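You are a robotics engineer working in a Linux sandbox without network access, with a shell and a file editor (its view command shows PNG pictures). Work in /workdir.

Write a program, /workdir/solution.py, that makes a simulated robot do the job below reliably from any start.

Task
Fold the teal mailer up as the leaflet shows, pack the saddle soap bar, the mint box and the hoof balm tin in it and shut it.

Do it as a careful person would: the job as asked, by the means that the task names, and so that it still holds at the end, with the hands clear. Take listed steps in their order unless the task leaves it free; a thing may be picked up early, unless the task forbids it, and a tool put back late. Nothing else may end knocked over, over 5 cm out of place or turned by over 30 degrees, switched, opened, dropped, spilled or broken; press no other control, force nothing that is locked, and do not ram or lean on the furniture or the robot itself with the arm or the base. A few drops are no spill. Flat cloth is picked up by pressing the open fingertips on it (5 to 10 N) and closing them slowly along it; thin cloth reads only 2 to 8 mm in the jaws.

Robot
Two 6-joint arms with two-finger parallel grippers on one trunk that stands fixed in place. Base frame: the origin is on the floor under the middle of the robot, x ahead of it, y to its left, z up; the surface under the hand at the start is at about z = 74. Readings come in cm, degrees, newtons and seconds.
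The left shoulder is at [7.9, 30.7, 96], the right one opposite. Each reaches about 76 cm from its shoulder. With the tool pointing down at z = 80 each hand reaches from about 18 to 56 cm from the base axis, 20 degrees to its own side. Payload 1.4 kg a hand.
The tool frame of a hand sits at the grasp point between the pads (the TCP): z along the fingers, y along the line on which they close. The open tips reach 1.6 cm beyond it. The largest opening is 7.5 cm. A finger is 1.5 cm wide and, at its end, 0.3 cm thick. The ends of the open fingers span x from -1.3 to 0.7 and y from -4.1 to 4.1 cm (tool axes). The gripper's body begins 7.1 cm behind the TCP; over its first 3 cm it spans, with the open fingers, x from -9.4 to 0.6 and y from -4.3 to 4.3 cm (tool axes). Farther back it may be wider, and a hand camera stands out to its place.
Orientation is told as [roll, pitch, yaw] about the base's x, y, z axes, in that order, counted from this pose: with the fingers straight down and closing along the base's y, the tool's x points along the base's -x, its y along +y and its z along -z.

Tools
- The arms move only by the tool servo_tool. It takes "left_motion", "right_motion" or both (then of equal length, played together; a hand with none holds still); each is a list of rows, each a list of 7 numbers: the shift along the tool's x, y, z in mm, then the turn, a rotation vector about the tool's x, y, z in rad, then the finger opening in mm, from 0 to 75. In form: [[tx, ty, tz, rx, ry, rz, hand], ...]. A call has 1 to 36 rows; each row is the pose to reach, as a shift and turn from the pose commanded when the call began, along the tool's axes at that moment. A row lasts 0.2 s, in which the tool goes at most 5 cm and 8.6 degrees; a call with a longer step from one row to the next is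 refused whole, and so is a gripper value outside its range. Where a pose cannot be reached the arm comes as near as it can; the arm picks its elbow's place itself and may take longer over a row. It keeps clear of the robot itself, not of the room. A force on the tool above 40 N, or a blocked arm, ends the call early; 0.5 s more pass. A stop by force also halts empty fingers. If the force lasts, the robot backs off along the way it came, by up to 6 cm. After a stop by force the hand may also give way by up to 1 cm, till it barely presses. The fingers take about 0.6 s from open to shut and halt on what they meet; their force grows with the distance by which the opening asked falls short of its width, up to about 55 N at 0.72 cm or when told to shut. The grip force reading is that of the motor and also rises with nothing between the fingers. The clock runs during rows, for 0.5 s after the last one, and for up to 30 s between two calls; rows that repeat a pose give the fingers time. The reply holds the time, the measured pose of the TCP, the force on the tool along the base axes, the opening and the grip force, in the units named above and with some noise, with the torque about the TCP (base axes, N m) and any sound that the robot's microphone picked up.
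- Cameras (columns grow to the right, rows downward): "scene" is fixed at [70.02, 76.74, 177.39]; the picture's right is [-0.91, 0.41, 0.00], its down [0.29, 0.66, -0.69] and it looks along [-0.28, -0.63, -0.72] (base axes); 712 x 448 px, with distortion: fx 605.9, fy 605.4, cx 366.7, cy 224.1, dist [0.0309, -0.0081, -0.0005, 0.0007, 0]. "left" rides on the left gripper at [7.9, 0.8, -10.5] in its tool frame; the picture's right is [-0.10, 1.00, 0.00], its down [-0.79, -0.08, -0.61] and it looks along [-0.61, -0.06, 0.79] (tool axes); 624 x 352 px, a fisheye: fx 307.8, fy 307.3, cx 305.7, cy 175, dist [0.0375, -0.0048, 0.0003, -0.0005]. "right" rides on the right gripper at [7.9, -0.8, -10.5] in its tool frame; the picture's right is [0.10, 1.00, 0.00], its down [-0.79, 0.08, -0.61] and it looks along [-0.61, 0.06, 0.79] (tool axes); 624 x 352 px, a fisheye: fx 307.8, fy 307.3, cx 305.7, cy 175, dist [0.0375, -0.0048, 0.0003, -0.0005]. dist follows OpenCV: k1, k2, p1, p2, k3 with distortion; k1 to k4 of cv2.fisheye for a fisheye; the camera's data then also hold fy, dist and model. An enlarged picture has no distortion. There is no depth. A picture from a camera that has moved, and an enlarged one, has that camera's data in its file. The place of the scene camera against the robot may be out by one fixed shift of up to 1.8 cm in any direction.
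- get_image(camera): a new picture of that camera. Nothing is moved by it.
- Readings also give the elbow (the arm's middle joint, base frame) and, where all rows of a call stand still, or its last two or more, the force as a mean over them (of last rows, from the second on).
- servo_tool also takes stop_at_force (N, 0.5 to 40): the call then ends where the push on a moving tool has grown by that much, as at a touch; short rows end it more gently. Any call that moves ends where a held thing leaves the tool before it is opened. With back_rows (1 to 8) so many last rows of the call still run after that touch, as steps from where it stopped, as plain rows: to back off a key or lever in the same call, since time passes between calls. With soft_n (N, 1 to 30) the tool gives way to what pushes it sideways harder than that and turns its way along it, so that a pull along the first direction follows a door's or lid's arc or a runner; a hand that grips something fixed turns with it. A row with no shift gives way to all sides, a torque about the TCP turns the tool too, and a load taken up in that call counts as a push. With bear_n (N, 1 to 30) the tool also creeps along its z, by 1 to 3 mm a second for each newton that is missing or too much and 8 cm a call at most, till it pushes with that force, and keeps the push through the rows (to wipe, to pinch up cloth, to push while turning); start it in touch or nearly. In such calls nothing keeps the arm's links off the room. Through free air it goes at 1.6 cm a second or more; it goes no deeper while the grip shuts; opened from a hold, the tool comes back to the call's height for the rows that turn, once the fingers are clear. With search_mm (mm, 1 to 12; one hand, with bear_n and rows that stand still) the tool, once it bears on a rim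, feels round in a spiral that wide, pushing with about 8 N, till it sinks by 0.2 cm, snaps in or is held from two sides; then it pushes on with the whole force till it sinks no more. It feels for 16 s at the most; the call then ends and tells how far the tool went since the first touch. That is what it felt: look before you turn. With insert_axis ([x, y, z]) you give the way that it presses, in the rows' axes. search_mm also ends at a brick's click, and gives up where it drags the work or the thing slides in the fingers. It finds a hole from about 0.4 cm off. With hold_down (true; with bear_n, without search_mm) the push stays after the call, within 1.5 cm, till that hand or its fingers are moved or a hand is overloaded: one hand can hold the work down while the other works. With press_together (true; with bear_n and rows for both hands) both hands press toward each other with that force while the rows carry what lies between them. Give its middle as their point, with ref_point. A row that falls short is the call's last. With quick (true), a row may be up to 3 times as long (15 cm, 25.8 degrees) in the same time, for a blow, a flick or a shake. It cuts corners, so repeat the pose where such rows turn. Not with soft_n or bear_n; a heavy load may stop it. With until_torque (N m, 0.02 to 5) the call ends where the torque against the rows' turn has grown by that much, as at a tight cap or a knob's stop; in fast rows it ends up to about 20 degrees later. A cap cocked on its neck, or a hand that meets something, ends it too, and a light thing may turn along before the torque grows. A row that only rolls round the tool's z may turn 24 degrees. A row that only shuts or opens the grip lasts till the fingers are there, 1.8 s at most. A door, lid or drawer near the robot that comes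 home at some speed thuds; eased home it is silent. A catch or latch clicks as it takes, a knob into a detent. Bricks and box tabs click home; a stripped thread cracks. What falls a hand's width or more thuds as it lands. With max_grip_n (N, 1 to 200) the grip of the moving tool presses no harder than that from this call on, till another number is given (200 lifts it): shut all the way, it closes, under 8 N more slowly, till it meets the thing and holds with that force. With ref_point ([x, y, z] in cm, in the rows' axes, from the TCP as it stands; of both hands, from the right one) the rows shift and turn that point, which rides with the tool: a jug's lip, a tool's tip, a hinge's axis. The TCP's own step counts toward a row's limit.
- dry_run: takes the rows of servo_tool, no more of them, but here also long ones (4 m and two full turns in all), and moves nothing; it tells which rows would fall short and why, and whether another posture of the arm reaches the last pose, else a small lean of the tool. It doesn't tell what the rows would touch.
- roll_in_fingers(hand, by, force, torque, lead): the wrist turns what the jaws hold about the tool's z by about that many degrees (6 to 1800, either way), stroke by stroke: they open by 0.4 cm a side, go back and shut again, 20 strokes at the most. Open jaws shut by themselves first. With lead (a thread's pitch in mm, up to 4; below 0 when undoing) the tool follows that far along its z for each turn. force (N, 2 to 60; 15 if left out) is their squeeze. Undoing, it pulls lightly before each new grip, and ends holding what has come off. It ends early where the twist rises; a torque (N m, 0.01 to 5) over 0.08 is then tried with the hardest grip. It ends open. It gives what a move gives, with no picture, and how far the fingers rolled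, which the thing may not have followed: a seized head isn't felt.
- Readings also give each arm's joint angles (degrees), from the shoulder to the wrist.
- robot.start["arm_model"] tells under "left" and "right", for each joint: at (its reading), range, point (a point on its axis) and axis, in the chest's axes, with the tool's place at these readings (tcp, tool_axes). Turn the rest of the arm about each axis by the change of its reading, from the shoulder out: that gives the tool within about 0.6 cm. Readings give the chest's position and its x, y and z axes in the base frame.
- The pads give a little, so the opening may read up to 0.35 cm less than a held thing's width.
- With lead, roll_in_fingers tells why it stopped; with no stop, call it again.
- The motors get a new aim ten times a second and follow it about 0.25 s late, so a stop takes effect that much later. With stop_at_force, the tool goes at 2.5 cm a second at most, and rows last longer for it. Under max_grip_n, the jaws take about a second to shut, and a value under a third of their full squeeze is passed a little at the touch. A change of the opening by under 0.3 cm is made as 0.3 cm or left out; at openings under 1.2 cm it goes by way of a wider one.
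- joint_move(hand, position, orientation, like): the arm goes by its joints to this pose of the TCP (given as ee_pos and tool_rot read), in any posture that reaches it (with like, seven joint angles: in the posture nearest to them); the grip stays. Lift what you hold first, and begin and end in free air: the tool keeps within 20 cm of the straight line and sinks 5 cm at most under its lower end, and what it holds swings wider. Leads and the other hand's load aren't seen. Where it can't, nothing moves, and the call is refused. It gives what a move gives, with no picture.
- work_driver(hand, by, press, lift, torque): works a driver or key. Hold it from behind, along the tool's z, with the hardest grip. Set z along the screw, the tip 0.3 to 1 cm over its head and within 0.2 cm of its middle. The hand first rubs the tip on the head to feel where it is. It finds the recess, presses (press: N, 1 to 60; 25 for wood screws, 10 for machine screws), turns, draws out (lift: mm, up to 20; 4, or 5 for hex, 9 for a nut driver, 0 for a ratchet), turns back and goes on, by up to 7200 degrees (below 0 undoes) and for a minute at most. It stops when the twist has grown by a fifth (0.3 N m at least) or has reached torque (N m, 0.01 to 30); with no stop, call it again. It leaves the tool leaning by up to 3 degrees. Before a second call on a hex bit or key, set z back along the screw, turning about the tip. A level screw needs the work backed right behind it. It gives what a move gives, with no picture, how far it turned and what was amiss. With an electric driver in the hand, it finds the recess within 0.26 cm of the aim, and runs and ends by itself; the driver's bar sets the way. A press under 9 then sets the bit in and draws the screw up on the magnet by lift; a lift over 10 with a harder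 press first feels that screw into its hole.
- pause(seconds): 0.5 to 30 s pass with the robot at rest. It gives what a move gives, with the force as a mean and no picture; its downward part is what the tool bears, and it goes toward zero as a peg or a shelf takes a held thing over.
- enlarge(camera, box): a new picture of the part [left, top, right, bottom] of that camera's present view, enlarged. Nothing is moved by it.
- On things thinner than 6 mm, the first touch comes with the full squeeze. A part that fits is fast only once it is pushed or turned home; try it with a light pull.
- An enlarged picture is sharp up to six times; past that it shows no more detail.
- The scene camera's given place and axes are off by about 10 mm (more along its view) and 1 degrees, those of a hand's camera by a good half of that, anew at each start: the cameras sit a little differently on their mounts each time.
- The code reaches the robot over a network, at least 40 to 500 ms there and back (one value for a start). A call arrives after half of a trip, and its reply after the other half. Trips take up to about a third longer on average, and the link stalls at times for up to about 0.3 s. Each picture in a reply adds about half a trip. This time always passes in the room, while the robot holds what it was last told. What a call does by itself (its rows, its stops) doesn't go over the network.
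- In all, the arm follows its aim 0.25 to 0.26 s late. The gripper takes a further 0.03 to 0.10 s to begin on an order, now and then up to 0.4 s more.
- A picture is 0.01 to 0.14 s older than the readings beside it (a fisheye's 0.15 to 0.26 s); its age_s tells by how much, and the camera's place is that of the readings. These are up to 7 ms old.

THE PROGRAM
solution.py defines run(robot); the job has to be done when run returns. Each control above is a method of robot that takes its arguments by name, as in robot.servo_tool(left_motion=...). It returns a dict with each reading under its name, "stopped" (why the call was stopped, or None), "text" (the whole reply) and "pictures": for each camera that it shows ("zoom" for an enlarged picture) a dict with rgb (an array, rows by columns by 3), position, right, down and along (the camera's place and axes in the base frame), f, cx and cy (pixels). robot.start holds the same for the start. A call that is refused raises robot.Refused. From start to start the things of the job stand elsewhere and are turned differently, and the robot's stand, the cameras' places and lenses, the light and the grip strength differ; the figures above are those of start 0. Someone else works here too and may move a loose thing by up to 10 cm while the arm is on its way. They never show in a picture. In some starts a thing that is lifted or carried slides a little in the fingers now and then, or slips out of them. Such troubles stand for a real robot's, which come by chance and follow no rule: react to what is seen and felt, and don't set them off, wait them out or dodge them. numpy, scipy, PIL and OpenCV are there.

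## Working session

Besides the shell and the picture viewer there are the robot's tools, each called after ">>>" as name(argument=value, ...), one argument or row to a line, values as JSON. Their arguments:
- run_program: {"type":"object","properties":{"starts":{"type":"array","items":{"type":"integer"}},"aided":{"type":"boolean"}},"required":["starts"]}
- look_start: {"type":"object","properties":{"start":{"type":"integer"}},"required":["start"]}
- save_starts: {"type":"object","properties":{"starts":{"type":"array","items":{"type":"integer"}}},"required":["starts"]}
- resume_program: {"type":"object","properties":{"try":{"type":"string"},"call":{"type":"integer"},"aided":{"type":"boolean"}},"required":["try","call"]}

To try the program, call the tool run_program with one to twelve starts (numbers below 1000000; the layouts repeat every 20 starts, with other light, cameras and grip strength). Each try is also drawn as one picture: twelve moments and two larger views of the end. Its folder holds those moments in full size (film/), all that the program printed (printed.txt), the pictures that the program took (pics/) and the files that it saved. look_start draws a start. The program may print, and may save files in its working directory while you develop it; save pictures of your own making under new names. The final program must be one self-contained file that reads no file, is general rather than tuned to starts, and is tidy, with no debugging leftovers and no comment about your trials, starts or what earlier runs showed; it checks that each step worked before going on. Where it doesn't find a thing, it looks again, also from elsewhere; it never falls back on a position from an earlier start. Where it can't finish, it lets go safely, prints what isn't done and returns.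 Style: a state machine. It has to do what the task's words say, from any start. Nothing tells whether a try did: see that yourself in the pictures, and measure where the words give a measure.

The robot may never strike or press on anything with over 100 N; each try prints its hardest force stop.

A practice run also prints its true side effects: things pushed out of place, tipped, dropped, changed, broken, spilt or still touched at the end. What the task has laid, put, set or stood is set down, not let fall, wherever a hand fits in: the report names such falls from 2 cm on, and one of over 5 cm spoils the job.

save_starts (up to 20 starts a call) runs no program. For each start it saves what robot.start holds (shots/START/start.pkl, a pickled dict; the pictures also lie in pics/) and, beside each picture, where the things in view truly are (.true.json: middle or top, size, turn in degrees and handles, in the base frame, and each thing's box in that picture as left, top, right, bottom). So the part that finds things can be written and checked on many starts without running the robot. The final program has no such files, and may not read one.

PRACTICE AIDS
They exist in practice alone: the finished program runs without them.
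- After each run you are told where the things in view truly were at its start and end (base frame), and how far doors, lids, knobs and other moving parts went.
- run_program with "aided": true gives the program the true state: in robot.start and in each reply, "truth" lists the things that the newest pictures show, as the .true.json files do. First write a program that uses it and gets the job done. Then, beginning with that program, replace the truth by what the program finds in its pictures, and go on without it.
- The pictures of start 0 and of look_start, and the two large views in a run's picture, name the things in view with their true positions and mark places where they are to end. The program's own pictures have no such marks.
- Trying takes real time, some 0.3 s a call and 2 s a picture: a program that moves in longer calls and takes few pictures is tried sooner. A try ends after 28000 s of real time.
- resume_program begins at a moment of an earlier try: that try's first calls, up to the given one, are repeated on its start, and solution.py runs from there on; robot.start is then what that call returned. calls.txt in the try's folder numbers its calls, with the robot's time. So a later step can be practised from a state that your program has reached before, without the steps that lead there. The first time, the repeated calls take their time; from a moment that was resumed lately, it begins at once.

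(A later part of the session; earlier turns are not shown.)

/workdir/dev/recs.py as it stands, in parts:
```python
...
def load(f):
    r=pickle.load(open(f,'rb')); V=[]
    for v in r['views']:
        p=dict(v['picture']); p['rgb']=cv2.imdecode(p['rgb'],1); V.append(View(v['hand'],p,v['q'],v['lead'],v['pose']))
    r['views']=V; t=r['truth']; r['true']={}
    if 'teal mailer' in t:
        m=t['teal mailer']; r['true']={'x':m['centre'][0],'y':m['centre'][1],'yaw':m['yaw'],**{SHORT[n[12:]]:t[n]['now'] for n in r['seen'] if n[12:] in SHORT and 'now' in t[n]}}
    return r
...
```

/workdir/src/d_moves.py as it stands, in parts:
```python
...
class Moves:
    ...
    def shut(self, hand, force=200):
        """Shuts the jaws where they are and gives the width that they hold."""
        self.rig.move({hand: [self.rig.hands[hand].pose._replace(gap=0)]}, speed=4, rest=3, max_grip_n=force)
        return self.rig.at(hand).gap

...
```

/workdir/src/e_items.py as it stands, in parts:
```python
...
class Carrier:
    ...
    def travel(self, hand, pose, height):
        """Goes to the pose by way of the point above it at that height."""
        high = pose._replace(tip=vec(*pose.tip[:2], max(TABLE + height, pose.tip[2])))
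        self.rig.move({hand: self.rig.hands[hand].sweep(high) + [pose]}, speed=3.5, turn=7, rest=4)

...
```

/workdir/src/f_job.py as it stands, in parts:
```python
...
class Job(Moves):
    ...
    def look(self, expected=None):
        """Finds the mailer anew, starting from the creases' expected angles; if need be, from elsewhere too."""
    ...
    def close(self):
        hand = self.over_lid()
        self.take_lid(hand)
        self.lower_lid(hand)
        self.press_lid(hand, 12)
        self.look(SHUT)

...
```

View /workdir/view/a.png

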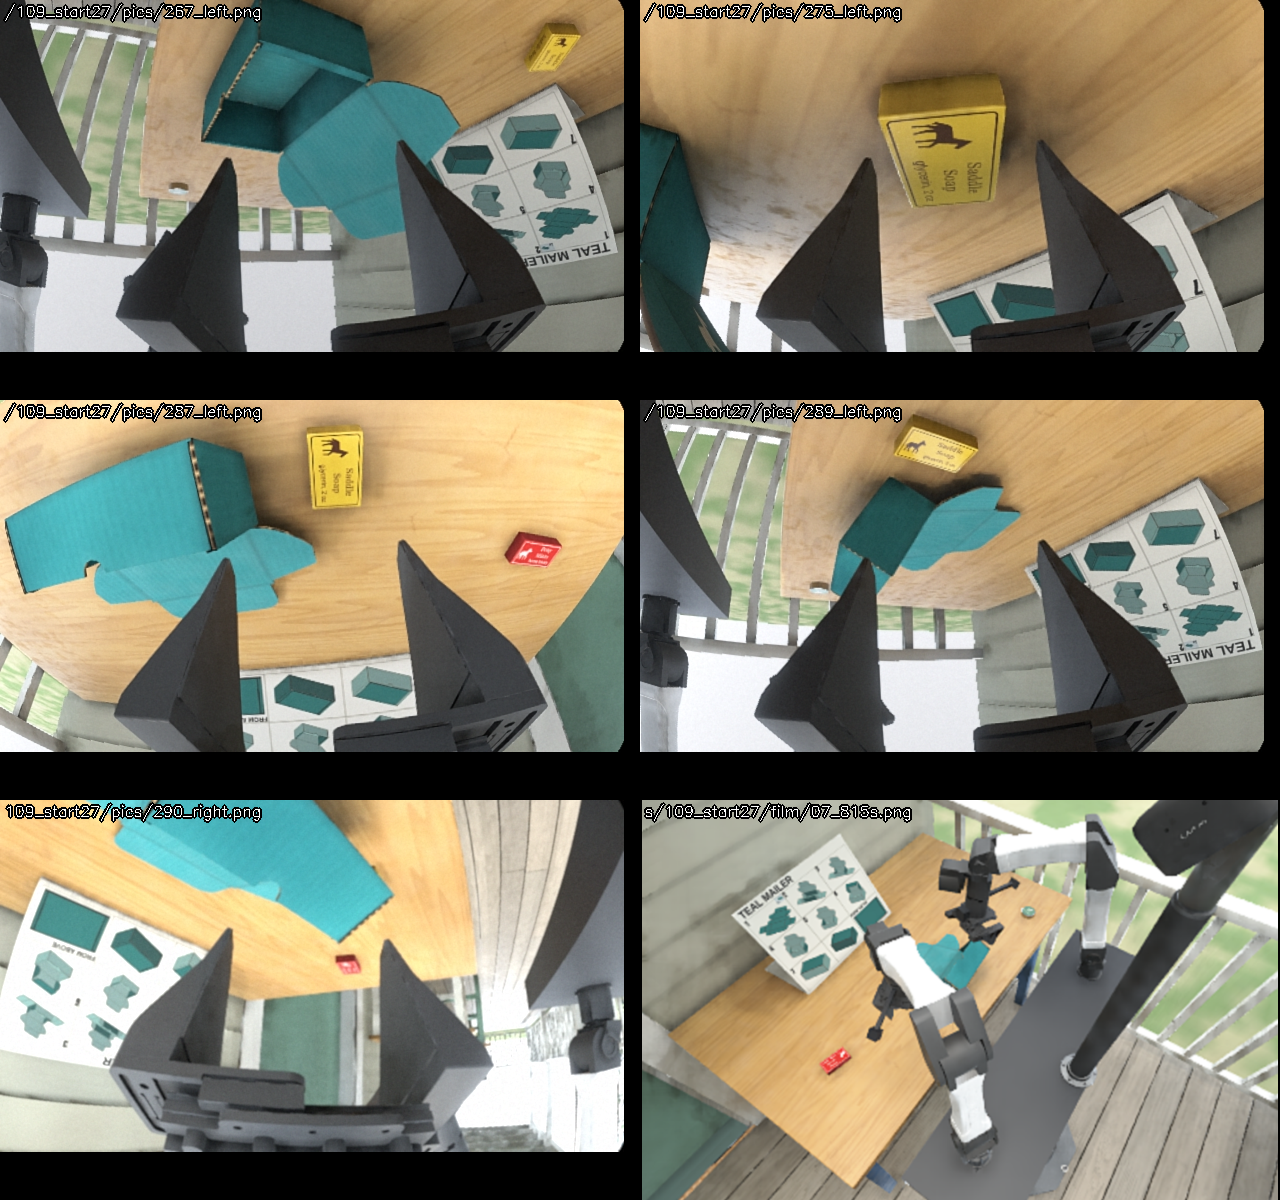

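```bash
cd /workdir
for s in 23 24 28 30 33 34 35 36; do python3 dev/sum.py 109_start$s | sed -e 's/ lfe[-0-9]*//g; s/ rfe[-0-9]*//g; s/ lbe[-0-9]*//g; s/ rbe[-0-9]*//g'; done
```

```text
109_start23
 0 survey: cal8/10[-0.78 -0.02 -0.12] s(54,32) m(47,20) b(26,-42) places M(29.5,0.0,-90)  M(36.5,6.0,-90)  right | 16 park box: m(47,20) m(44,42) | 30 shift: M(28.9,0.5,-92) | 40 calibrate: cal18/18[-1.06 0.21 0.18] M(28.8,0.6,-92)
 83 crease: front20 back36 rw11 | 112 shift: M(36.0,5.6,-90) | 122 back_wall: back88 lid-41 | 139 front_wall: front90 back88
 152 ears left: front88 back81 | 172 ears right: [! 178 None ["right hand out of reach, approached as far as the arm can: row 5 (row 5: the arm would meet the r] ears right - an arm fell short | 181 look:  | 184 ears right: front89 back68 | 204 side right: M(38.4,5.6,-90) front89 back89 ro91 rt91 | 233 lock right: click  | 241 side left: click M(39.2,5.0,-91) front89 back90 ro91 rt91 | 268 shift: M(37.5,5.7,-91)
 278 pack bar: s(53,32) s- s(-4.2,0.9) lid-47
 297 pack box: m(44,43) m(44,42) m(1.3,1.6) lid-52
 316 pack tin: b(26,-42) b(27,-42) b(4.5,0.1) lid-51
 341 tuck: lid-8 tuck77 lw102 rw6 | 376 wing right: lid-18 tuck77 lw102 rw94 | 395 square_wing left:  | 404 square_wing right:  | 413 wing right: lid-19 tuck77 lw89 rw103 | 430 square_wing right:  | 439 close: M(38.2,5.3,-95) back92 lid90 tuck110 lw90 rw90 end 453 t1233
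109_start24
 0 survey: cal8/10[ 0.87 -0.41 -0.74] s(54,22) m(25,25) b(43,-36) places M(37.5,0.0,-90)  M(38.5,0.0,-90)  right | 16 shift: M(36.2,0.4,-99) | 26 shift: M(37.0,0.2,-95) | 33 shift: M(37.5,-0.0,-92) | 40 calibrate: cal18/18[ 0.82 -0.59 -1.23] M(37.5,-0.0,-92)
 83 crease: front19 back35 rw12 | 112 back_wall: back88 lid-40 | 129 front_wall: front89 back90
 142 ears left: front89 back80 | 162 ears right: [! 168 None ["right hand out of reach, approached as far as the arm can: row 5 (row 5: the arm would meet the r] ears right - an arm fell short | 171 look:  | 174 ears right: front89 back68 | 194 side right: click M(40.3,0.8,-92) front89 back90 | 222 side left: M(40.6,0.2,-92) front90 back90 lo92 | 248 lock left: click 
 256 pack bar: s(54,22) s- s(-4.1,1.6) lid-47 | 275 shift: M(38.7,-0.1,-89)
 285 pack box: m(35,32) m(1.0,1.5) lid-52
 306 pack tin: b(42,-37) b(42,-36) b(4.6,0.1) lid-51
 330 tuck: lid-9 tuck76 lw98 rw6 | 365 wing right: lid-18 tuck75 lw100 rw83 | 383 wing right: lid-18 tuck75 lw99 rw99 | 400 square_wing left:  | 409 square_wing right:  | 418 close: M(40.2,-1.1,-87) back92 lid92 tuck90 lw90 rw90 end 432 t1251
109_start28
 0 survey: cal9/10[0.29 0.31 0.51] s(54,22) m(30,14) b(48,-34) places M(37.5,0.0,-90)  M(38.5,0.0,-90)  right | 16 park box: m(30,14) m(44,36) | 30 shift: M(37.4,-1.1,-102) | 40 shift: M(37.4,-0.1,-95) | 50 shift: M(37.4,0.1,-92) | 58 calibrate: cal18/18[-0.21 0.66 1.11] M(37.1,0.4,-92)
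 101 crease: front20 back36 rw12 | 130 back_wall: back89 lid-40 | 147 front_wall: front88 back88
 160 ears left: front88 back81 | 180 ears right: front89 back69 | 200 side right: click M(39.7,0.9,-93) front89 back90 | 228 side left: M(40.2,0.3,-94) front89 back90 lo92 | 254 lock left: click 
 262 pack bar: s(54,22) s(-4.1,1.4) lid-47 | 281 shift: M(38.6,0.1,-89)
 291 pack box: m(44,36) m(1.1,1.5) lid-51
 310 pack tin: b(48,-34) b(4.6,-0.1) lid-51
 334 tuck: lid-9 tuck48 lw97 rw6
 373 tuck: lid-8 tuck82 lw96 rw5 | 397 wing right: lid-18 tuck83 lw98 rw83 | 415 wing right: lid-18 tuck83 lw97 rw98 | 432 square_wing left:  | 441 square_wing right:  | 450 close: M(39.1,-1.3,-90) back92 lid91 tuck101 lw90 rw90 end 464 t1329
109_start30
 0 survey: cal7/10[-0.63 -1.97 -3.01] s(50,27) m(60,24) b(59,-25) places M(38.5,0.0,-90)  M(38.5,0.0,-90)  right | 16 park tin: b(59,-25) b(59,-24) b(56,-28) | 30 shift: M(38.0,0.2,-98) | 40 shift: M(38.4,0.2,-93) | 48 calibrate: cal18/18[-0.58 -2.06 -3.66] M(38.6,0.2,-94)
 91 crease: front19 back34 rw12 | 120 back_wall: back86 lid-38 | 137 shift: M(38.4,0.2,-91) | 144 front_wall: front88 back85
 157 ears left: front88 back79 | 177 ears right: front89 back66 ERR+11 | 197 side right: click M(40.2,0.7,-91) front89 back89 | 226 side left: click M(41.1,0.1,-92) front90 back90 | 252 shift: M(39.4,-0.2,-91)
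 262 pack bar: s(50,28) s(-4.6,1.5) lid-50
 281 pack box: m(60,24) m(1.3,1.1) lid-50
 300 pack tin: b(56,-29) b(65,-25) b(49,-33) b(48,-33) b(4.2,0.0) lid-49
 333 tuck: lid-6 tuck79 lw95 rw6 | 368 wing right: lid-18 tuck80 lw97 rw83 | 386 wing right: lid-19 tuck80 lw96 rw102 | 403 square_wing left:  | 412 wing left: lid-20 tuck80 lw103 rw102 | 429 shift: M(39.8,-0.4,-92) | 439 square_wing left:  | 448 square_wing right:  | 457 close: M(39.3,-0.4,-93) back92 lid91 tuck101 lw90 rw90 end 472 t1204
109_start33
 0 survey: cal9/10[-0.73 0.4  0.47] s(60,28) m(43,30) b(54,-38) places M(38.5,0.0,-90)  M(38.5,0.0,-90)  right | 16 park box: m(43,30) m(45,35) | 30 shift: M(39.5,-1.0,-89) | 38 calibrate: cal18/18[-0.97 0.38 0.51] M(39.5,-1.0,-90)
 81 crease: front19 back33 rw13 | 111 back_wall: back82 lid-36 | 128 front_wall: front89 back82
 141 ears left: front89 back69 | 161 ears right: front89 back63 | 181 shift: M(39.9,-0.2,-91) | 191 side right: M(40.8,0.4,-91) front89 back83 ro92 rt91 ERR rt+15 ri-14 | 220 shift: M(39.4,-0.2,-91) ERR rt+16 ri-13 | 230 lock right: click  | 238 side left: click M(40.2,-0.9,-91) front89 back90 ro92 rt92
 264 pack bar: s(60,28) s(-4.2,1.5) lid-41
 283 pack box: m(45,35) m(1.1,1.6) lid-46
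 302 pack tin: b(53,-38) b(4.7,0.5) lid-45
 326 tuck: lid-6 tuck80 lw99 rw6 | 361 shift: M(39.7,-0.4,-92) | 371 wing right: lid-16 tuck80 lw100 rw83 | 389 wing right: lid-18 tuck81 lw99 rw103 | 406 square_wing left:  | 415 square_wing right:  | 424 close: M(40.1,-0.6,-91) back92 lid87 tuck105 lw90 rw90 end 439 t1101
109_start34
 0 survey: cal9/10[ 0.76 -0.37 -0.32] s(41,39) m(57,42) b(22,-25) places M(34.5,0.0,-90)  M(38.5,0.0,-90)  right | 16 shift: M(33.1,2.2,-84) | 27 shift: M(34.2,0.4,-88) | 35 calibrate: cal18/18[ 0.52 -0.6 -0.15] M(34.1,0.1,-88)
 78 crease: front19 back35 rw10 | 107 shift: M(38.3,0.1,-89) | 117 back_wall: back85 lid-36 | 134 front_wall: front87 back86
 147 ears left: front87 back77 | 167 ears right: front88 back65 | 187 side right: click M(40.8,0.6,-89) front87 back89 | 216 shift: M(39.0,-0.2,-91) | 226 side left: click M(39.8,-0.8,-92) front89 back90 a0.69
 252 pack bar: s(41,39) s(41,39 f0.40) s(-4.6,1.1) lid-48 a0.66
 271 pack box: m(49,38) m(50,38) m(1.1,1.4) lid-48 a0.66
 292 pack tin: b(32,-32) b(4.4,-0.0) lid-47 a0.66
 318 tuck: lid-6 tuck78 lw99 rw7 | 353 shift: M(39.9,-0.4,-92) | 363 wing right: lid-17 tuck85 lw99 rw84 a0.68 ERR tuck+8 | 381 wing right: lid-17 tuck79 lw99 rw95 a0.65 | 398 square_wing left: a0.69 | 407 wing left: lid-17 tuck86 lw102 rw97 a0.65 ERR tuck+9 | 424 shift: M(39.5,-0.5,-92) a0.69 ERR tuck+9 | 434 square_wing left: a0.68 | 443 square_wing right: ERR tuck+10 | 452 close: M(38.9,-0.6,-92) back92 lid91 tuck105 lw90 rw90 end 466 t1188
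109_start35
 0 survey: cal9/10[-0.29 -1.21 -1.93] s(52,26) m(32,31) b(59,-32) places M(38.5,0.0,-90)  M(38.5,0.0,-90)  right | 16 park box: m(32,31) m(37,36) | 30 shift: M(39.5,-1.1,-95) | 40 shift: M(38.9,-0.0,-91) | 47 calibrate: cal18/18[-0.5 -1.22 -1.7 ] M(38.7,-0.0,-92)
 90 crease: front19 back34 rw11 | 120 back_wall: back88 lid-39 | 137 shift: M(38.6,0.2,-92) | 144 front_wall: front87 back87
 157 ears left: front87 back81 | 177 ears right: front88 back68 | 197 side right: click M(40.7,0.6,-92) front89 back89 | 227 shift: M(39.1,-0.0,-90) | 237 side left: click M(39.6,-0.7,-90) front89 back90
 263 pack bar: s(52,26) s(-4.7,0.9) lid-53
 282 pack box: m(37,36) m(36,36) m(1.0,1.5) lid-52
 301 pack tin: b(58,-32) b(4.3,-0.2) lid-50
 325 tuck: lid-5 tuck77 lw94 rw7 | 360 shift: M(39.5,-0.4,-92) | 370 wing right: lid-20 tuck89 lw96 rw93 | 389 square_wing left:  | 398 close: M(39.2,-0.7,-92) back92 lid88 tuck100 lw90 rw90 end 412 t1107
109_start36
 0 survey: cal8/10[-0.01 -0.38 -0.99] s(51,24) m(42,36) b(40,-32) places M(29.5,4.0,-90)  M(36.5,-4.0,-90)  right | 16 park tin: b(40,-32) b(48,-34) | 30 shift: M(28.4,5.2,-98) | 40 shift: M(29.5,4.3,-93) | 50 calibrate: cal16/18[-0.1 -0.45 -0.8 ] M(29.6,4.2,-93)
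 93 crease: front20 back36 rw11 | 122 shift: M(35.7,-3.0,-90) | 132 back_wall: back86 lid-37 | 149 front_wall: [! 154 None ["right hand out of reach, approached as far as the arm can: row 5 (row 5: the arm would meet the r] front_wall - an arm fell short | 157 look:  | 160 front_wall: front89 back87
 173 ears left: front89 back78 | 193 ears right: [! 199 None ["right hand out of reach, approached as far as the arm can: row 5 (row 5: the arm would meet the r] ears right - an arm fell short | 202 look:  | 205 ears right: front89 back66 | 225 side right: click M(38.5,-2.9,-91) front88 back90 | 254 shift: M(36.6,-3.9,-90) | 264 side left: click M(37.2,-5.0,-89) front90 back90
 289 pack bar: s(51,24) s(53,31) s- s(-4.5,0.9) lid-43
 313 pack box: m(42,36) m(1.0,1.6) lid-49
 332 pack tin: b(47,-34) b(4.4,-0.1) lid-48
 356 tuck: lid-7 tuck80 rw98 | 390 wing left: lid-7 tuck79 lw30 rw98 | 409 wing left: lid-17 tuck79 lw89 rw97 | 427 square_wing right:  | 436 close: M(37.3,-5.8,-87) back92 lid94 tuck90 lw90 rw90 end 451 t1136
```

```bash
cd /workdir; cat dev/recs.py | head -30; cat dev/build.py; ls dev; grep -h "would meet" runs/109_start*/log.txt | cut -c1-400 | head -3
```

```text
exec(open('/workdir/dev/lab.py').read())
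import pickle,sys,os,time
sys.path.insert(0,'/workdir/dev'); from montage import montage
SHORT={'front wall':'front','back wall':'back','lid':'lid','tuck flap':'tuck'}
for _h in HANDS: SHORT.update({f'{_h} front ear':f'{_h} front ear',f'{_h} back ear':f'{_h} back ear',f'{_h} lid wing':f'{_h} wing',f'{_h} outer wall':f'{_h} outer',f'{_h} wall top':f'{_h} top',f'{_h} inner wall':f'{_h} inner'})
def abbr(n): return ''.join(w[0] for w in n.split()) if ' ' in n else n
def brief(m): return f"M({m['x']:.1f},{m['y']:.1f},{m['yaw']:.0f}) "+' '.join(f"{abbr(k)}={m[k]:.0f}" for k in NAMES[1:] if abs(m[k])>2.5)
def load(f):
    r=pickle.load(open(f,'rb')); V=[]
    for v in r['views']:
        p=dict(v['picture']); p['rgb']=cv2.imdecode(p['rgb'],1); V.append(View(v['hand'],p,v['q'],v['lead'],v['pose']))
    r['views']=V; t=r['truth']; r['true']={}
    if 'teal mailer' in t:
        m=t['teal mailer']; r['true']={'x':m['centre'][0],'y':m['centre'][1],'yaw':m['yaw'],**{SHORT[n[12:]]:t[n]['now'] for n in r['seen'] if n[12:] in SHORT and 'now' in t[n]}}
    return r
def draw(v,m,z=1.3):
    im=cv2.resize(v.rgb[...,::-1],None,fx=z,fy=z,interpolation=cv2.INTER_CUBIC)
    if m is None: return im
    P=m.place(RIM_PANEL,RIM_POINT); px=v.project(P); d,_=m.cast(v.eye,unit(P-v.eye)); vis=d>np.linalg.norm(P-v.eye,axis=1)-.5
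    for p in px[vis]: cv2.circle(im,tuple(int(c) for c in (p+.5)*z),1,(0,0,255),-1)
    return im
"""build.py [experiment.py[,more.py] [checkpoint.pkl ...]] -> solution.py (no argument: the final program)"""
import sys,glob,base64,zlib,pickle
s=''.join(open(f).read() for f in sorted(glob.glob('/workdir/src/*.py')))
if len(sys.argv)>1:
    s+=open('/workdir/dev/hooks.py').read()
    B=[open(f,'rb').read() for f in sys.argv[2:]]; s+=f"CHECKPOINTS={[base64.b64encode(zlib.compress(b)) for b in B]!r}\n"
    s+=''.join(open(f).read() for f in sys.argv[1].split(','))
open('/workdir/solution.py','w').write(s); compile(s,'solution.py','exec')
alldry.sh
body.py
build.py
cks.py
col.py
dry.py
dry2.py
e1.py
e2.py
e3.py
e4.py
e5.py
e6.py
e7.py
e8.py
e9.py
est.py
f1.py
f2.py
fi.py
fi2.py
fr.py
fv.py
g1.py
g10.py
g11.py
g12.py
g13.py
g14.py
g15.py
g16.py
g17.py
g18.py
g19.py
g2.py
g20.py
g21.py
g22.py
g23.py
g24.py
g25.py
g26.py
g27.py
g28.py
g29.py
g3.py
g30.py
g31.py
g32.py
g33.py
g34.py
g35.py
g36.py
g37.py
g38.py
g39.py
g4.py
g5.py
g6.py
g7.py
g8.py
g9.py
gr.py
hooks.py
hue.py
hue2.py
k1.py
kin0.py
lab.py
last.sh
lay.py
lib0.py
lk.py
montage.py
o.py
pk.py
range.py
reach.py
recs.py
rect.py
rig1.py
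rig2.py
short.sh
starts.py
sum.py
t1.py
top.py
vis0.py
w.py
x0.py
x1.py
   ! 178 None ["right hand out of reach, approached as far as the arm can: row 5 (row 5: the arm would meet the robot's body; short by 0.6 cm and 1.0 degrees)"]
   ! 168 None ["right hand out of reach, approached as far as the arm can: row 5 (row 5: the arm would meet the robot's body; short by 0.6 cm and 1.0 degrees)"]
   ! 154 None ["right hand out of reach, approached as far as the arm can: row 5 (row 5: the arm would meet the robot's body; short by 0.5 cm and 0.0 degrees)"]
```

```bash
cd /workdir; sed -n 1,260p src/b_model.py
```

```text
# ---------------------------------------------------------------- the mailer

CARD = 0.27
HALF_WIDTH, HALF_DEPTH, HEIGHT = 9.33, 5.15, 6.3
EAR_HINGE, EAR_END = 8.99, 13.58
WING_HINGE, WING_END = 8.21, 13.5
FRONT_END, LID_HINGE, TUCK_HINGE, TUCK_END = 11.39, 11.44, 21.48, 27.12
TOP_HINGE, INNER_HINGE, INNER_END = 15.63, 16.3, 22.23
LID_LENGTH = TUCK_HINGE - LID_HINGE

Panel = namedtuple('Panel', 'parent pivot axis outline')


def mailer_panels():
    """The blank's panels, parents first, with their outlines as they lie flat."""
    panels = {}

    def add(name, parent, pivot, axis, outline):
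        panels[name] = Panel(parent, vec(*pivot, CARD / 2), vec(*axis, 0), np.array(outline, float))

    def both(half):
        return half + [(-x, y) for x, y in half[::-1]]

    add('base', None, (0, 0), (1, 0), both([(HALF_WIDTH, -HALF_DEPTH), (HALF_WIDTH, HALF_DEPTH)]))
    add('front', 'base', (0, -HALF_DEPTH), (-1, 0),
        both([(0.3, -10.34), (0.8, -10.6), (1.12, -FRONT_END), (EAR_HINGE, -FRONT_END), (EAR_HINGE, -HALF_DEPTH)]))
    add('back', 'base', (0, HALF_DEPTH), (1, 0), both([(EAR_HINGE, HALF_DEPTH), (EAR_HINGE, LID_HINGE)]))
    add('lid', 'back', (0, LID_HINGE), (1, 0), both([(WING_HINGE, LID_HINGE), (WING_HINGE, TUCK_HINGE)]))
    add('tuck', 'lid', (0, TUCK_HINGE), (1, 0),
        both([(7.68, TUCK_HINGE), (7.68, 24.9), (7.52, 25.75), (7.0, 26.52), (6.28, 26.98), (5.5, TUCK_END)]))
    ear = [(EAR_HINGE, 5.5), (13.2, 5.5), (EAR_END, 5.88), (EAR_END, 9.62), (11.15, 11.04), (EAR_HINGE, 11.18)]
    flaps = [
        ('front ear', 'front', EAR_HINGE, [(x, -y) for x, y in ear[::-1]]),
        ('back ear', 'back', EAR_HINGE, ear),
        ('wing', 'lid', WING_HINGE, [(WING_HINGE, 11.78), (9.43, 12.02), (10.68, 12.72), (11.78, 13.7),
                                     (12.8, 14.95), (WING_END, 16), (WING_END, 18.8), (WING_HINGE, 20.78)]),
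        ('outer', 'base', HALF_WIDTH, [(HALF_WIDTH, -HALF_DEPTH), (9.8, -5.28), (TOP_HINGE, -5.28),
                                       (TOP_HINGE, 5.28), (9.8, 5.28), (HALF_WIDTH, HALF_DEPTH)]),
        ('top', '{} outer', TOP_HINGE, [(TOP_HINGE, -4.86), (INNER_HINGE, -4.83),
                                        (INNER_HINGE, 4.83), (TOP_HINGE, 4.86)]),
        ('inner', '{} top', INNER_HINGE, [(INNER_HINGE, -4.83), (INNER_END, -4.5),
                                          (INNER_END, 4.5), (INNER_HINGE, 4.83)])]
    for hand, side in SIDE.items():
        for name, parent, hinge, outline in flaps:
            add(f'{hand} {name}', parent.format(hand), (side * hinge, 0), (0, -side),
                [(side * x, y) for x, y in outline[::side]])
    return panels


PANELS = mailer_panels()
NAMES = list(PANELS)
PLACE, CREASES = ['x', 'y', 'yaw'], NAMES[1:]
CHART_SCALE, CHART_HALF = 40, 30


def panel_chart():
    """A raster of the flat blank that holds each panel's number, and -1 beside the card."""
    chart = np.full((2 * CHART_HALF * CHART_SCALE,) * 2, -1, np.int16)
    for number, panel in reversed(list(enumerate(PANELS.values()))):
        cv2.fillPoly(chart, [np.round((panel.outline + CHART_HALF) * CHART_SCALE).astype(np.int32)], number)
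    return chart


CHART = panel_chart()


def panel_at(points):
    cell = np.clip((points[..., :2] + CHART_HALF) * CHART_SCALE + 0.5, 0, len(CHART) - 1).astype(int)
    return CHART[cell[..., 1], cell[..., 0]]


def rim_samples(step=0.45):
    """Points on both faces along all panels' rims: panel number, place on the flat blank, direction."""
    rows = []
    for number, panel in enumerate(PANELS.values()):
        for a, b in zip(panel.outline, np.roll(panel.outline, -1, 0)):
            count = int(np.linalg.norm(b - a) / step)
            rows += [(number, *(a + (b - a) * (i + 0.5) / count), z, *unit(b - a), 0)
                     for i in range(count) for z in (0, CARD)]
    rows = np.array(rows)
    rows = rows[(np.abs(rows[:, 1]) < INNER_END - 0.1) | (np.abs(rows[:, 2]) > 1.3)]      # the tabs are white
    return rows[:, 0].astype(int), rows[:, 1:4], rows[:, 4:]


RIM_PANEL, RIM_POINT, RIM_DIRECTION = rim_samples()


class Mailer:
    """The mailer's place on the table (x, y, yaw) and the angle of each crease."""

    def __init__(self, values):
        self.values = {**dict.fromkeys(CREASES, 0.0), **values}
        self.R, self.origin = rot(EZ, self['yaw']), vec(self['x'], self['y'], TABLE)
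        frames = {'base': (self.R, self.origin)}
        for name, fold in zip(CREASES, rotvec([PANELS[name].axis * self[name] for name in CREASES])):
            (R, t), pivot = frames[PANELS[name].parent], PANELS[name].pivot
            frames[name] = R @ fold, t + R @ (pivot - fold @ pivot)
        self.turns, self.shifts = (np.array(part) for part in zip(*frames.values()))

    def __getitem__(self, key):
        return self.values[key]

    def but(self, changes):
        return Mailer({**self.values, **changes})

    def toward(self, goal, part=1.0):
        """The mailer as it is folded, so far on its way to the goal's place."""
        return self.but({key: self[key] + part * wrap(goal[key] - self[key]) for key in PLACE})

    def near(self, other, distance, angle):
        return np.linalg.norm(self.origin - other.origin) < distance and abs(wrap(self['yaw'] - other['yaw'])) < angle

    def world(self, point):
        return self.origin + np.asarray(point, float) @ self.R.T

    def local(self, point):
        return (point - self.origin) @ self.R

    def place(self, numbers, points):
        """Where points of the flat blank, each on its panel, now are in the room."""
        return np.einsum('...ij,...j->...i', self.turns[numbers], points) + self.shifts[numbers]

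    def cast(self, eye, rays, memory=None):
        """For each ray: the distance to the card, and whether it meets a teal face there and not a cut edge.
        memory keeps each panel's last result for the same rays."""
        memory = {} if memory is None else memory
        distance, teal = np.full(len(rays), np.inf), np.zeros(len(rays), bool)
        for number, (turn, shift) in enumerate(zip(self.turns, self.shifts)):
            key = turn.tobytes() + shift.tobytes()
            if memory.get(number, [None])[0] != key:
                memory[number] = key, *meet_panel(number, (eye - shift) @ turn, rays @ turn)
            _, index, reach, face = memory[number]
            nearer = reach < distance[index]
            distance[index[nearer]], teal[index[nearer]] = reach[nearer], face[nearer]
        return distance, teal


def meet_panel(number, eye, rays):
    """The rays, in the flat blank's frame, that meet this panel: their numbers, distances, and which meet its face."""
    faces = (vec(0, CARD)[:, None] - eye[2]) / (rays[:, 2] + 1e-9)
    near, far = faces.min(0), faces.max(0)
    first, second = (panel_at(eye[:2] + rays[:, :2] * reach[:, None]) for reach in (near, far))
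    index = np.flatnonzero(((first == number) | (second == number)) & (near > 0))
    return index, np.where(first == number, near, far)[index], first[index] >= 0


# ---------------------------------------------------------------- pictures

class View:
    """A hand camera's picture with the camera's pose and the joint readings that go with it."""

    def __init__(self, hand, picture, q, lead, pose):
        self.hand, self.q, self.lead = hand, q, lead
        self.eye, self.axes = pose
        self.focal, self.centre = vec(picture['f'], picture['fy']), vec(picture['cx'], picture['cy'])
        self.lens = np.r_[np.asarray(picture['dist'])[::-1], 1]
        self.rgb = np.asarray(picture['rgb'])
        colour = self.rgb.astype(np.float32)
        red, green, blue = np.moveaxis(colour, -1, 0)
        bright = colour.mean(-1)
        self.teal = ((green + blue) / 2 - red) / (bright + 20)
        smooth = cv2.blur(colour, (3, 3))
        grey = (np.ptp(smooth, axis=-1) < 0.2 * bright + 8) & (smooth @ vec(-0.5, 1, -0.5) < 0.07 * bright + 4) & (bright < 130)
        robot = cv2.morphologyEx(grey.astype(np.uint8), cv2.MORPH_OPEN, np.ones((5, 5), np.uint8))
        self.hidden = cv2.dilate(robot, np.ones((7, 7), np.uint8)).astype(np.float32)
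        self.warmth = (smooth[..., 0] - smooth[..., 2]) / (smooth.mean(-1) + 20)

    def project(self, points, pose=None):
        eye, axes = pose or (self.eye, self.axes)
        p = (points - eye) @ axes
        off = np.linalg.norm(p[..., :2], axis=-1, keepdims=True) + 1e-9
        angle = np.minimum(np.arctan2(off, p[..., 2:]), 1.6)
        return self.centre + self.focal * p[..., :2] / off * angle * np.polyval(self.lens, angle ** 2)

    def rays(self, pixels):
        p = (pixels - self.centre) / self.focal
        off = angle = np.linalg.norm(p, axis=-1, keepdims=True) + 1e-9
        for _ in range(5):
            angle = off / np.polyval(self.lens, np.minimum(angle, 1.6) ** 2)
        return np.concatenate([p / off * np.sin(angle), np.cos(angle)], -1) @ self.axes.T


def sample(image, pixels, outside=np.nan):
    pixels = np.ascontiguousarray(pixels, np.float32)
    return cv2.remap(image, pixels, None, cv2.INTER_LINEAR, borderMode=cv2.BORDER_CONSTANT, borderValue=outside)


Edges = namedtuple('Edges', 'index target normal offset found')


def match_edges(view, mailer, reach, chosen=None):
    """Where the teal ends in the picture, within reach pixels of each rim point that should show it."""
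    index = np.arange(len(RIM_PANEL)) if chosen is None else np.flatnonzero(chosen)
    points = mailer.place(RIM_PANEL[index], RIM_POINT[index])
    pixels = view.project(points)
    along = view.project(mailer.place(RIM_PANEL[index], RIM_POINT[index] + 0.1 * RIM_DIRECTION[index])) - pixels
    normal = unit(along)[:, ::-1] * [1, -1]
    sides = np.concatenate([pixels - 0.7 * normal, pixels + 0.7 * normal])
    distance, teal = (part.reshape(2, -1) for part in mailer.cast(view.eye, view.rays(sides)))
    keep = (teal[0] != teal[1]) & (distance.min(0) > np.linalg.norm(points - view.eye, axis=1) - 0.6)
    keep &= (sample(view.hidden, pixels[None], 1)[0] < 0.5) & (np.linalg.norm(along, axis=1) > 0.2)
    index, pixels, normal = index[keep], pixels[keep], (normal * np.where(teal[:1].T, 1, -1))[keep]
    if not len(index):
        return Edges(index, pixels, normal, np.zeros(0), np.zeros(0, bool))
    steps = np.arange(-reach - 2.5, reach + 2.6, 0.5)
    profile = np.nan_to_num(sample(view.teal, pixels[:, None] + normal[:, None] * steps[:, None]))
    drop = profile[:, :-4] - profile[:, 4:]
    score = np.where(profile[:, :-10] > 0.2, drop[:, 3:-3], 0) * (1 - 0.3 * np.abs(steps[5:-5]) / reach)
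    best, row = score.argmax(1), np.arange(len(index))
    before, peak, after = (drop[row, best + k] for k in (2, 3, 4))
    offset = steps[5:-5][best] + 0.25 * np.clip((before - after) / np.minimum(before - 2 * peak + after, -1e-6), -2, 2)
    return Edges(index, pixels + normal * offset[:, None], normal, offset, score[row, best] > 0.1)


def edge_errors(view, mailer, edges, pose=None):
    pixels = view.project(mailer.place(RIM_PANEL[edges.index], RIM_POINT[edges.index]), pose)
    return ((pixels - edges.target) * edges.normal).sum(1)[edges.found]


def robust_step(errors, x, spread, scale):
    """Two reweighted Gauss-Newton steps on errors(x), with x held near 0 by its spread; also x's information."""
    for _ in range(2):
        error = errors(x)
        jacobian = np.stack([(errors(x + step) - error) / 0.01 for step in 0.01 * np.eye(len(x))], 1)
        weighted = jacobian.T / (1 + (error / scale) ** 2) / (4 * scale) ** 2
        information = weighted @ jacobian
        x = x - np.linalg.solve(information + np.diag(spread ** -2.0), weighted @ error + x / spread ** 2)
    return x, information


def nudged(pose, x):
    return pose[0] + x[:3], rotvec(x[3:]) @ pose[1]


def fit_camera(view, mailer):
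    """Moves the view's camera till the mailer fits its picture; gives the count of edge points that agree."""
    start, x = (view.eye, view.axes), np.zeros(6)
    for reach in (36, 28, 20, 14, 9, 5, 3, 2):
        edges = match_edges(view, mailer, reach)
        x, view.information = robust_step(lambda y: edge_errors(view, mailer, edges, nudged(start, y)),
                                          x, vec(2, 2, 2, 5, 5, 5), max(reach / 4, 0.6))
        view.eye, view.axes = nudged(start, x)
    agree = (np.abs(edge_errors(view, mailer, edges)) < 1.2).sum()
    return agree if agree > 0.7 * len(edges.index) else 0


MAP_STEP = 0.5
MAP_X, MAP_Y = np.arange(0, 90, MAP_STEP), np.arange(-75, 75, MAP_STEP)
MAP_POINTS = np.stack([*np.meshgrid(MAP_X, MAP_Y), np.full((len(MAP_Y), len(MAP_X)), TABLE)], -1)
POSE_NOISE = np.diag(vec(0.05, 0.05, 0.05, 0.12, 0.12, 0.12) ** 2)


def search_blank(views):
    """The flat blank's rough place, by sliding its shape over the pictures as laid on the table."""
    evidence = 0
    for view in views:
        pixels = view.project(MAP_POINTS)
        evidence = evidence + np.clip(5 * sample(view.teal, pixels, 0), -1, 1) * (sample(view.hidden, pixels, 1) < 0.5)
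    evidence = np.pad(evidence.astype(np.float32), 60)
    grid = np.stack([*np.meshgrid(*[np.arange(-60, 61) * MAP_STEP] * 2), np.zeros((121, 121))], -1)
```

```bash
cd /workdir; cat > dev/late.py <<'E'
"""late.py RUNPREFIX: estimate and truth of lid, tuck and wings at the late looks"""
import sys,glob,pickle,re
for d in sorted(glob.glob(f'/workdir/runs/{sys.argv[1]}*')):
    saw=[dict(p.split('=') for p in l.split('|')[0].split()[3:]) for l in open(d+'/log.txt') if l.startswith('  saw')]
    out=[]
    for f,e in zip(sorted(glob.glob(d+'/rec_*look.pkl')),saw):
        r=pickle.load(open(f,'rb'))
        if r['state'][0] in('tuck','wing','square_wing','close','press'):
            t=r['truth']; g=lambda n,k:f"{e.get(k,0)}"+(f"/{t['teal mailer '+n]['now']:.0f}" if 'teal mailer '+n in r['seen'] else '')
            out.append(f"{r['state'][0][:2]}{r['state'][1][0] if r['state'][1:] else ''} t{g('tuck flap','tuck')} l{g('left lid wing','lw')} r{g('right lid wing','rw')}")
    print(d[-2:],' | '.join(out))
E
python3 dev/late.py 109; python3 dev/late.py 104
```

```text
20 
23 tu t77/76 l102/100 r6/7 | wir t77/76 l102/100 r94/93 | sql t78/76 l90/88 r94/93 | sqr t77/76 l90/88 r86/84 | wir t77/76 l89/88 r103/102 | sqr t78/76 l90/88 r88/87 | cl t110 l90/89 r90/89
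24 tu t76/74 l98/98 r6/7 | wir t75/74 l100/98 r83/82 | wir t75/73 l99/98 r99/97 | sql t75 l89/88 r99/97 | sqr t75/73 l89/88 r89/87 | cl t90 l90/89 r90/89
27 
28 tu t48/46 l97/96 r6/7 | tu t82/80 l96/95 r5/7 | wir t83 l98/95 r83/81 | wir t83 l97/95 r98/97 | sql t83 l90/88 r98/97 | sqr t83/80 l90/88 r88/86 | cl t101 l90/89 r90/89
30 tu t79/79 l95/95 r6/7 | wir t80/78 l97/95 r83/82 | wir t80/78 l96/95 r102/100 | sql t80/78 l86/85 r102/100 | wil t80/78 l103/102 r102/100 | sql t80/78 l88/86 r102/100 | sqr t80/78 l88/86 r91/89 | cl t101 l90/89 r90/89
33 tu t80/79 l99/98 r6/6 | wir t80/79 l100/98 r83/82 | wir t81/79 l99/98 r103/100 | sql t81 l90/89 r102/100 | sqr t81 l91/89 r93/91 | cl t105 l90/89 r90/91
34 tu t78/78 l99/99 r7/6 | wir t85/77 l99/99 r84/81 | wir t79/77 l99/99 r95/93 | sql t86 l87/87 r96/93 | wil t86/77 l102/103 r97/93 | sql t86 l89/90 r96/93 | sqr t87/77 l90/90 r89/86 | cl t105 l90/90 r90/89
35 tu t77/77 l94/95 r7/7 | wir t89 l96/95 r93/90 | sql t86 l89/87 r92/90 | cl t100 l90/89 r90/90
36 tu t80/78 l0/-0 r98/96 | wil t79/78 l30/31 r98/95 | wil t79/78 l89/88 r97/95 | sqr t79 l90/88 r88/86 | cl t90 l90/89 r90/89
38 tu t92/92 l88/86 r6/6 | wir t94 l88/86 r92/90 | cl t109 l90/89 r90/90 | pr t110 l90/89 r80/90 | pr t109 l90/89 r90/90 | pr t107 l90/89 r90/90 | pr t107 l90/89 r90/90
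39 tu t74/74 l86/86 r3/5 | wil t74 l97/96 r4/5 | wir t75/73 l97/96 r18/21 | wir t75 l97/96 r17/17 | wir t74 l97/96 r98/96 | sql t75 l85/84 r99/96 | wil t75 l103/102 r99/96 | sql t75 l83/83 r99/96 | wil t75 l104/103 r99/96 | sql t74 l85/85 r99/96 | sqr t75 l86/85 r86/84 | pr t100 l90/89 r90/89
t0 
11 tu t76/75 l94/93 r7/6 | wir t76/75 l94/93 r85/83 | wir t76/75 l94/92 r102/101 | sqr t77/75 l94/92 r89/87 | cl t105 l90/92 r90/89
12 tu t76/75 l96/94 r7/7 | wir t87 l95/94 r89/88 | sql t89/74 l87/86 r89/88 | cl t104 l90/89 r90/89
t3 
t4 
t6 tu t74/73 l91/91 r6/6 | wir t74 l92/91 r83/82 | wir t75 l92/91 r102/101 | sqr t75 l92/91 r89/88 | cl t90 l90/91 r90/89
t8 
t9 tu t77/77 l89/88 r7/8 | wir t78 l91/88 r84/82 | wir t78 l90/88 r102/100 | sqr t79 l90/88 r88/86 | cl t105 l90/89 r90/89
```

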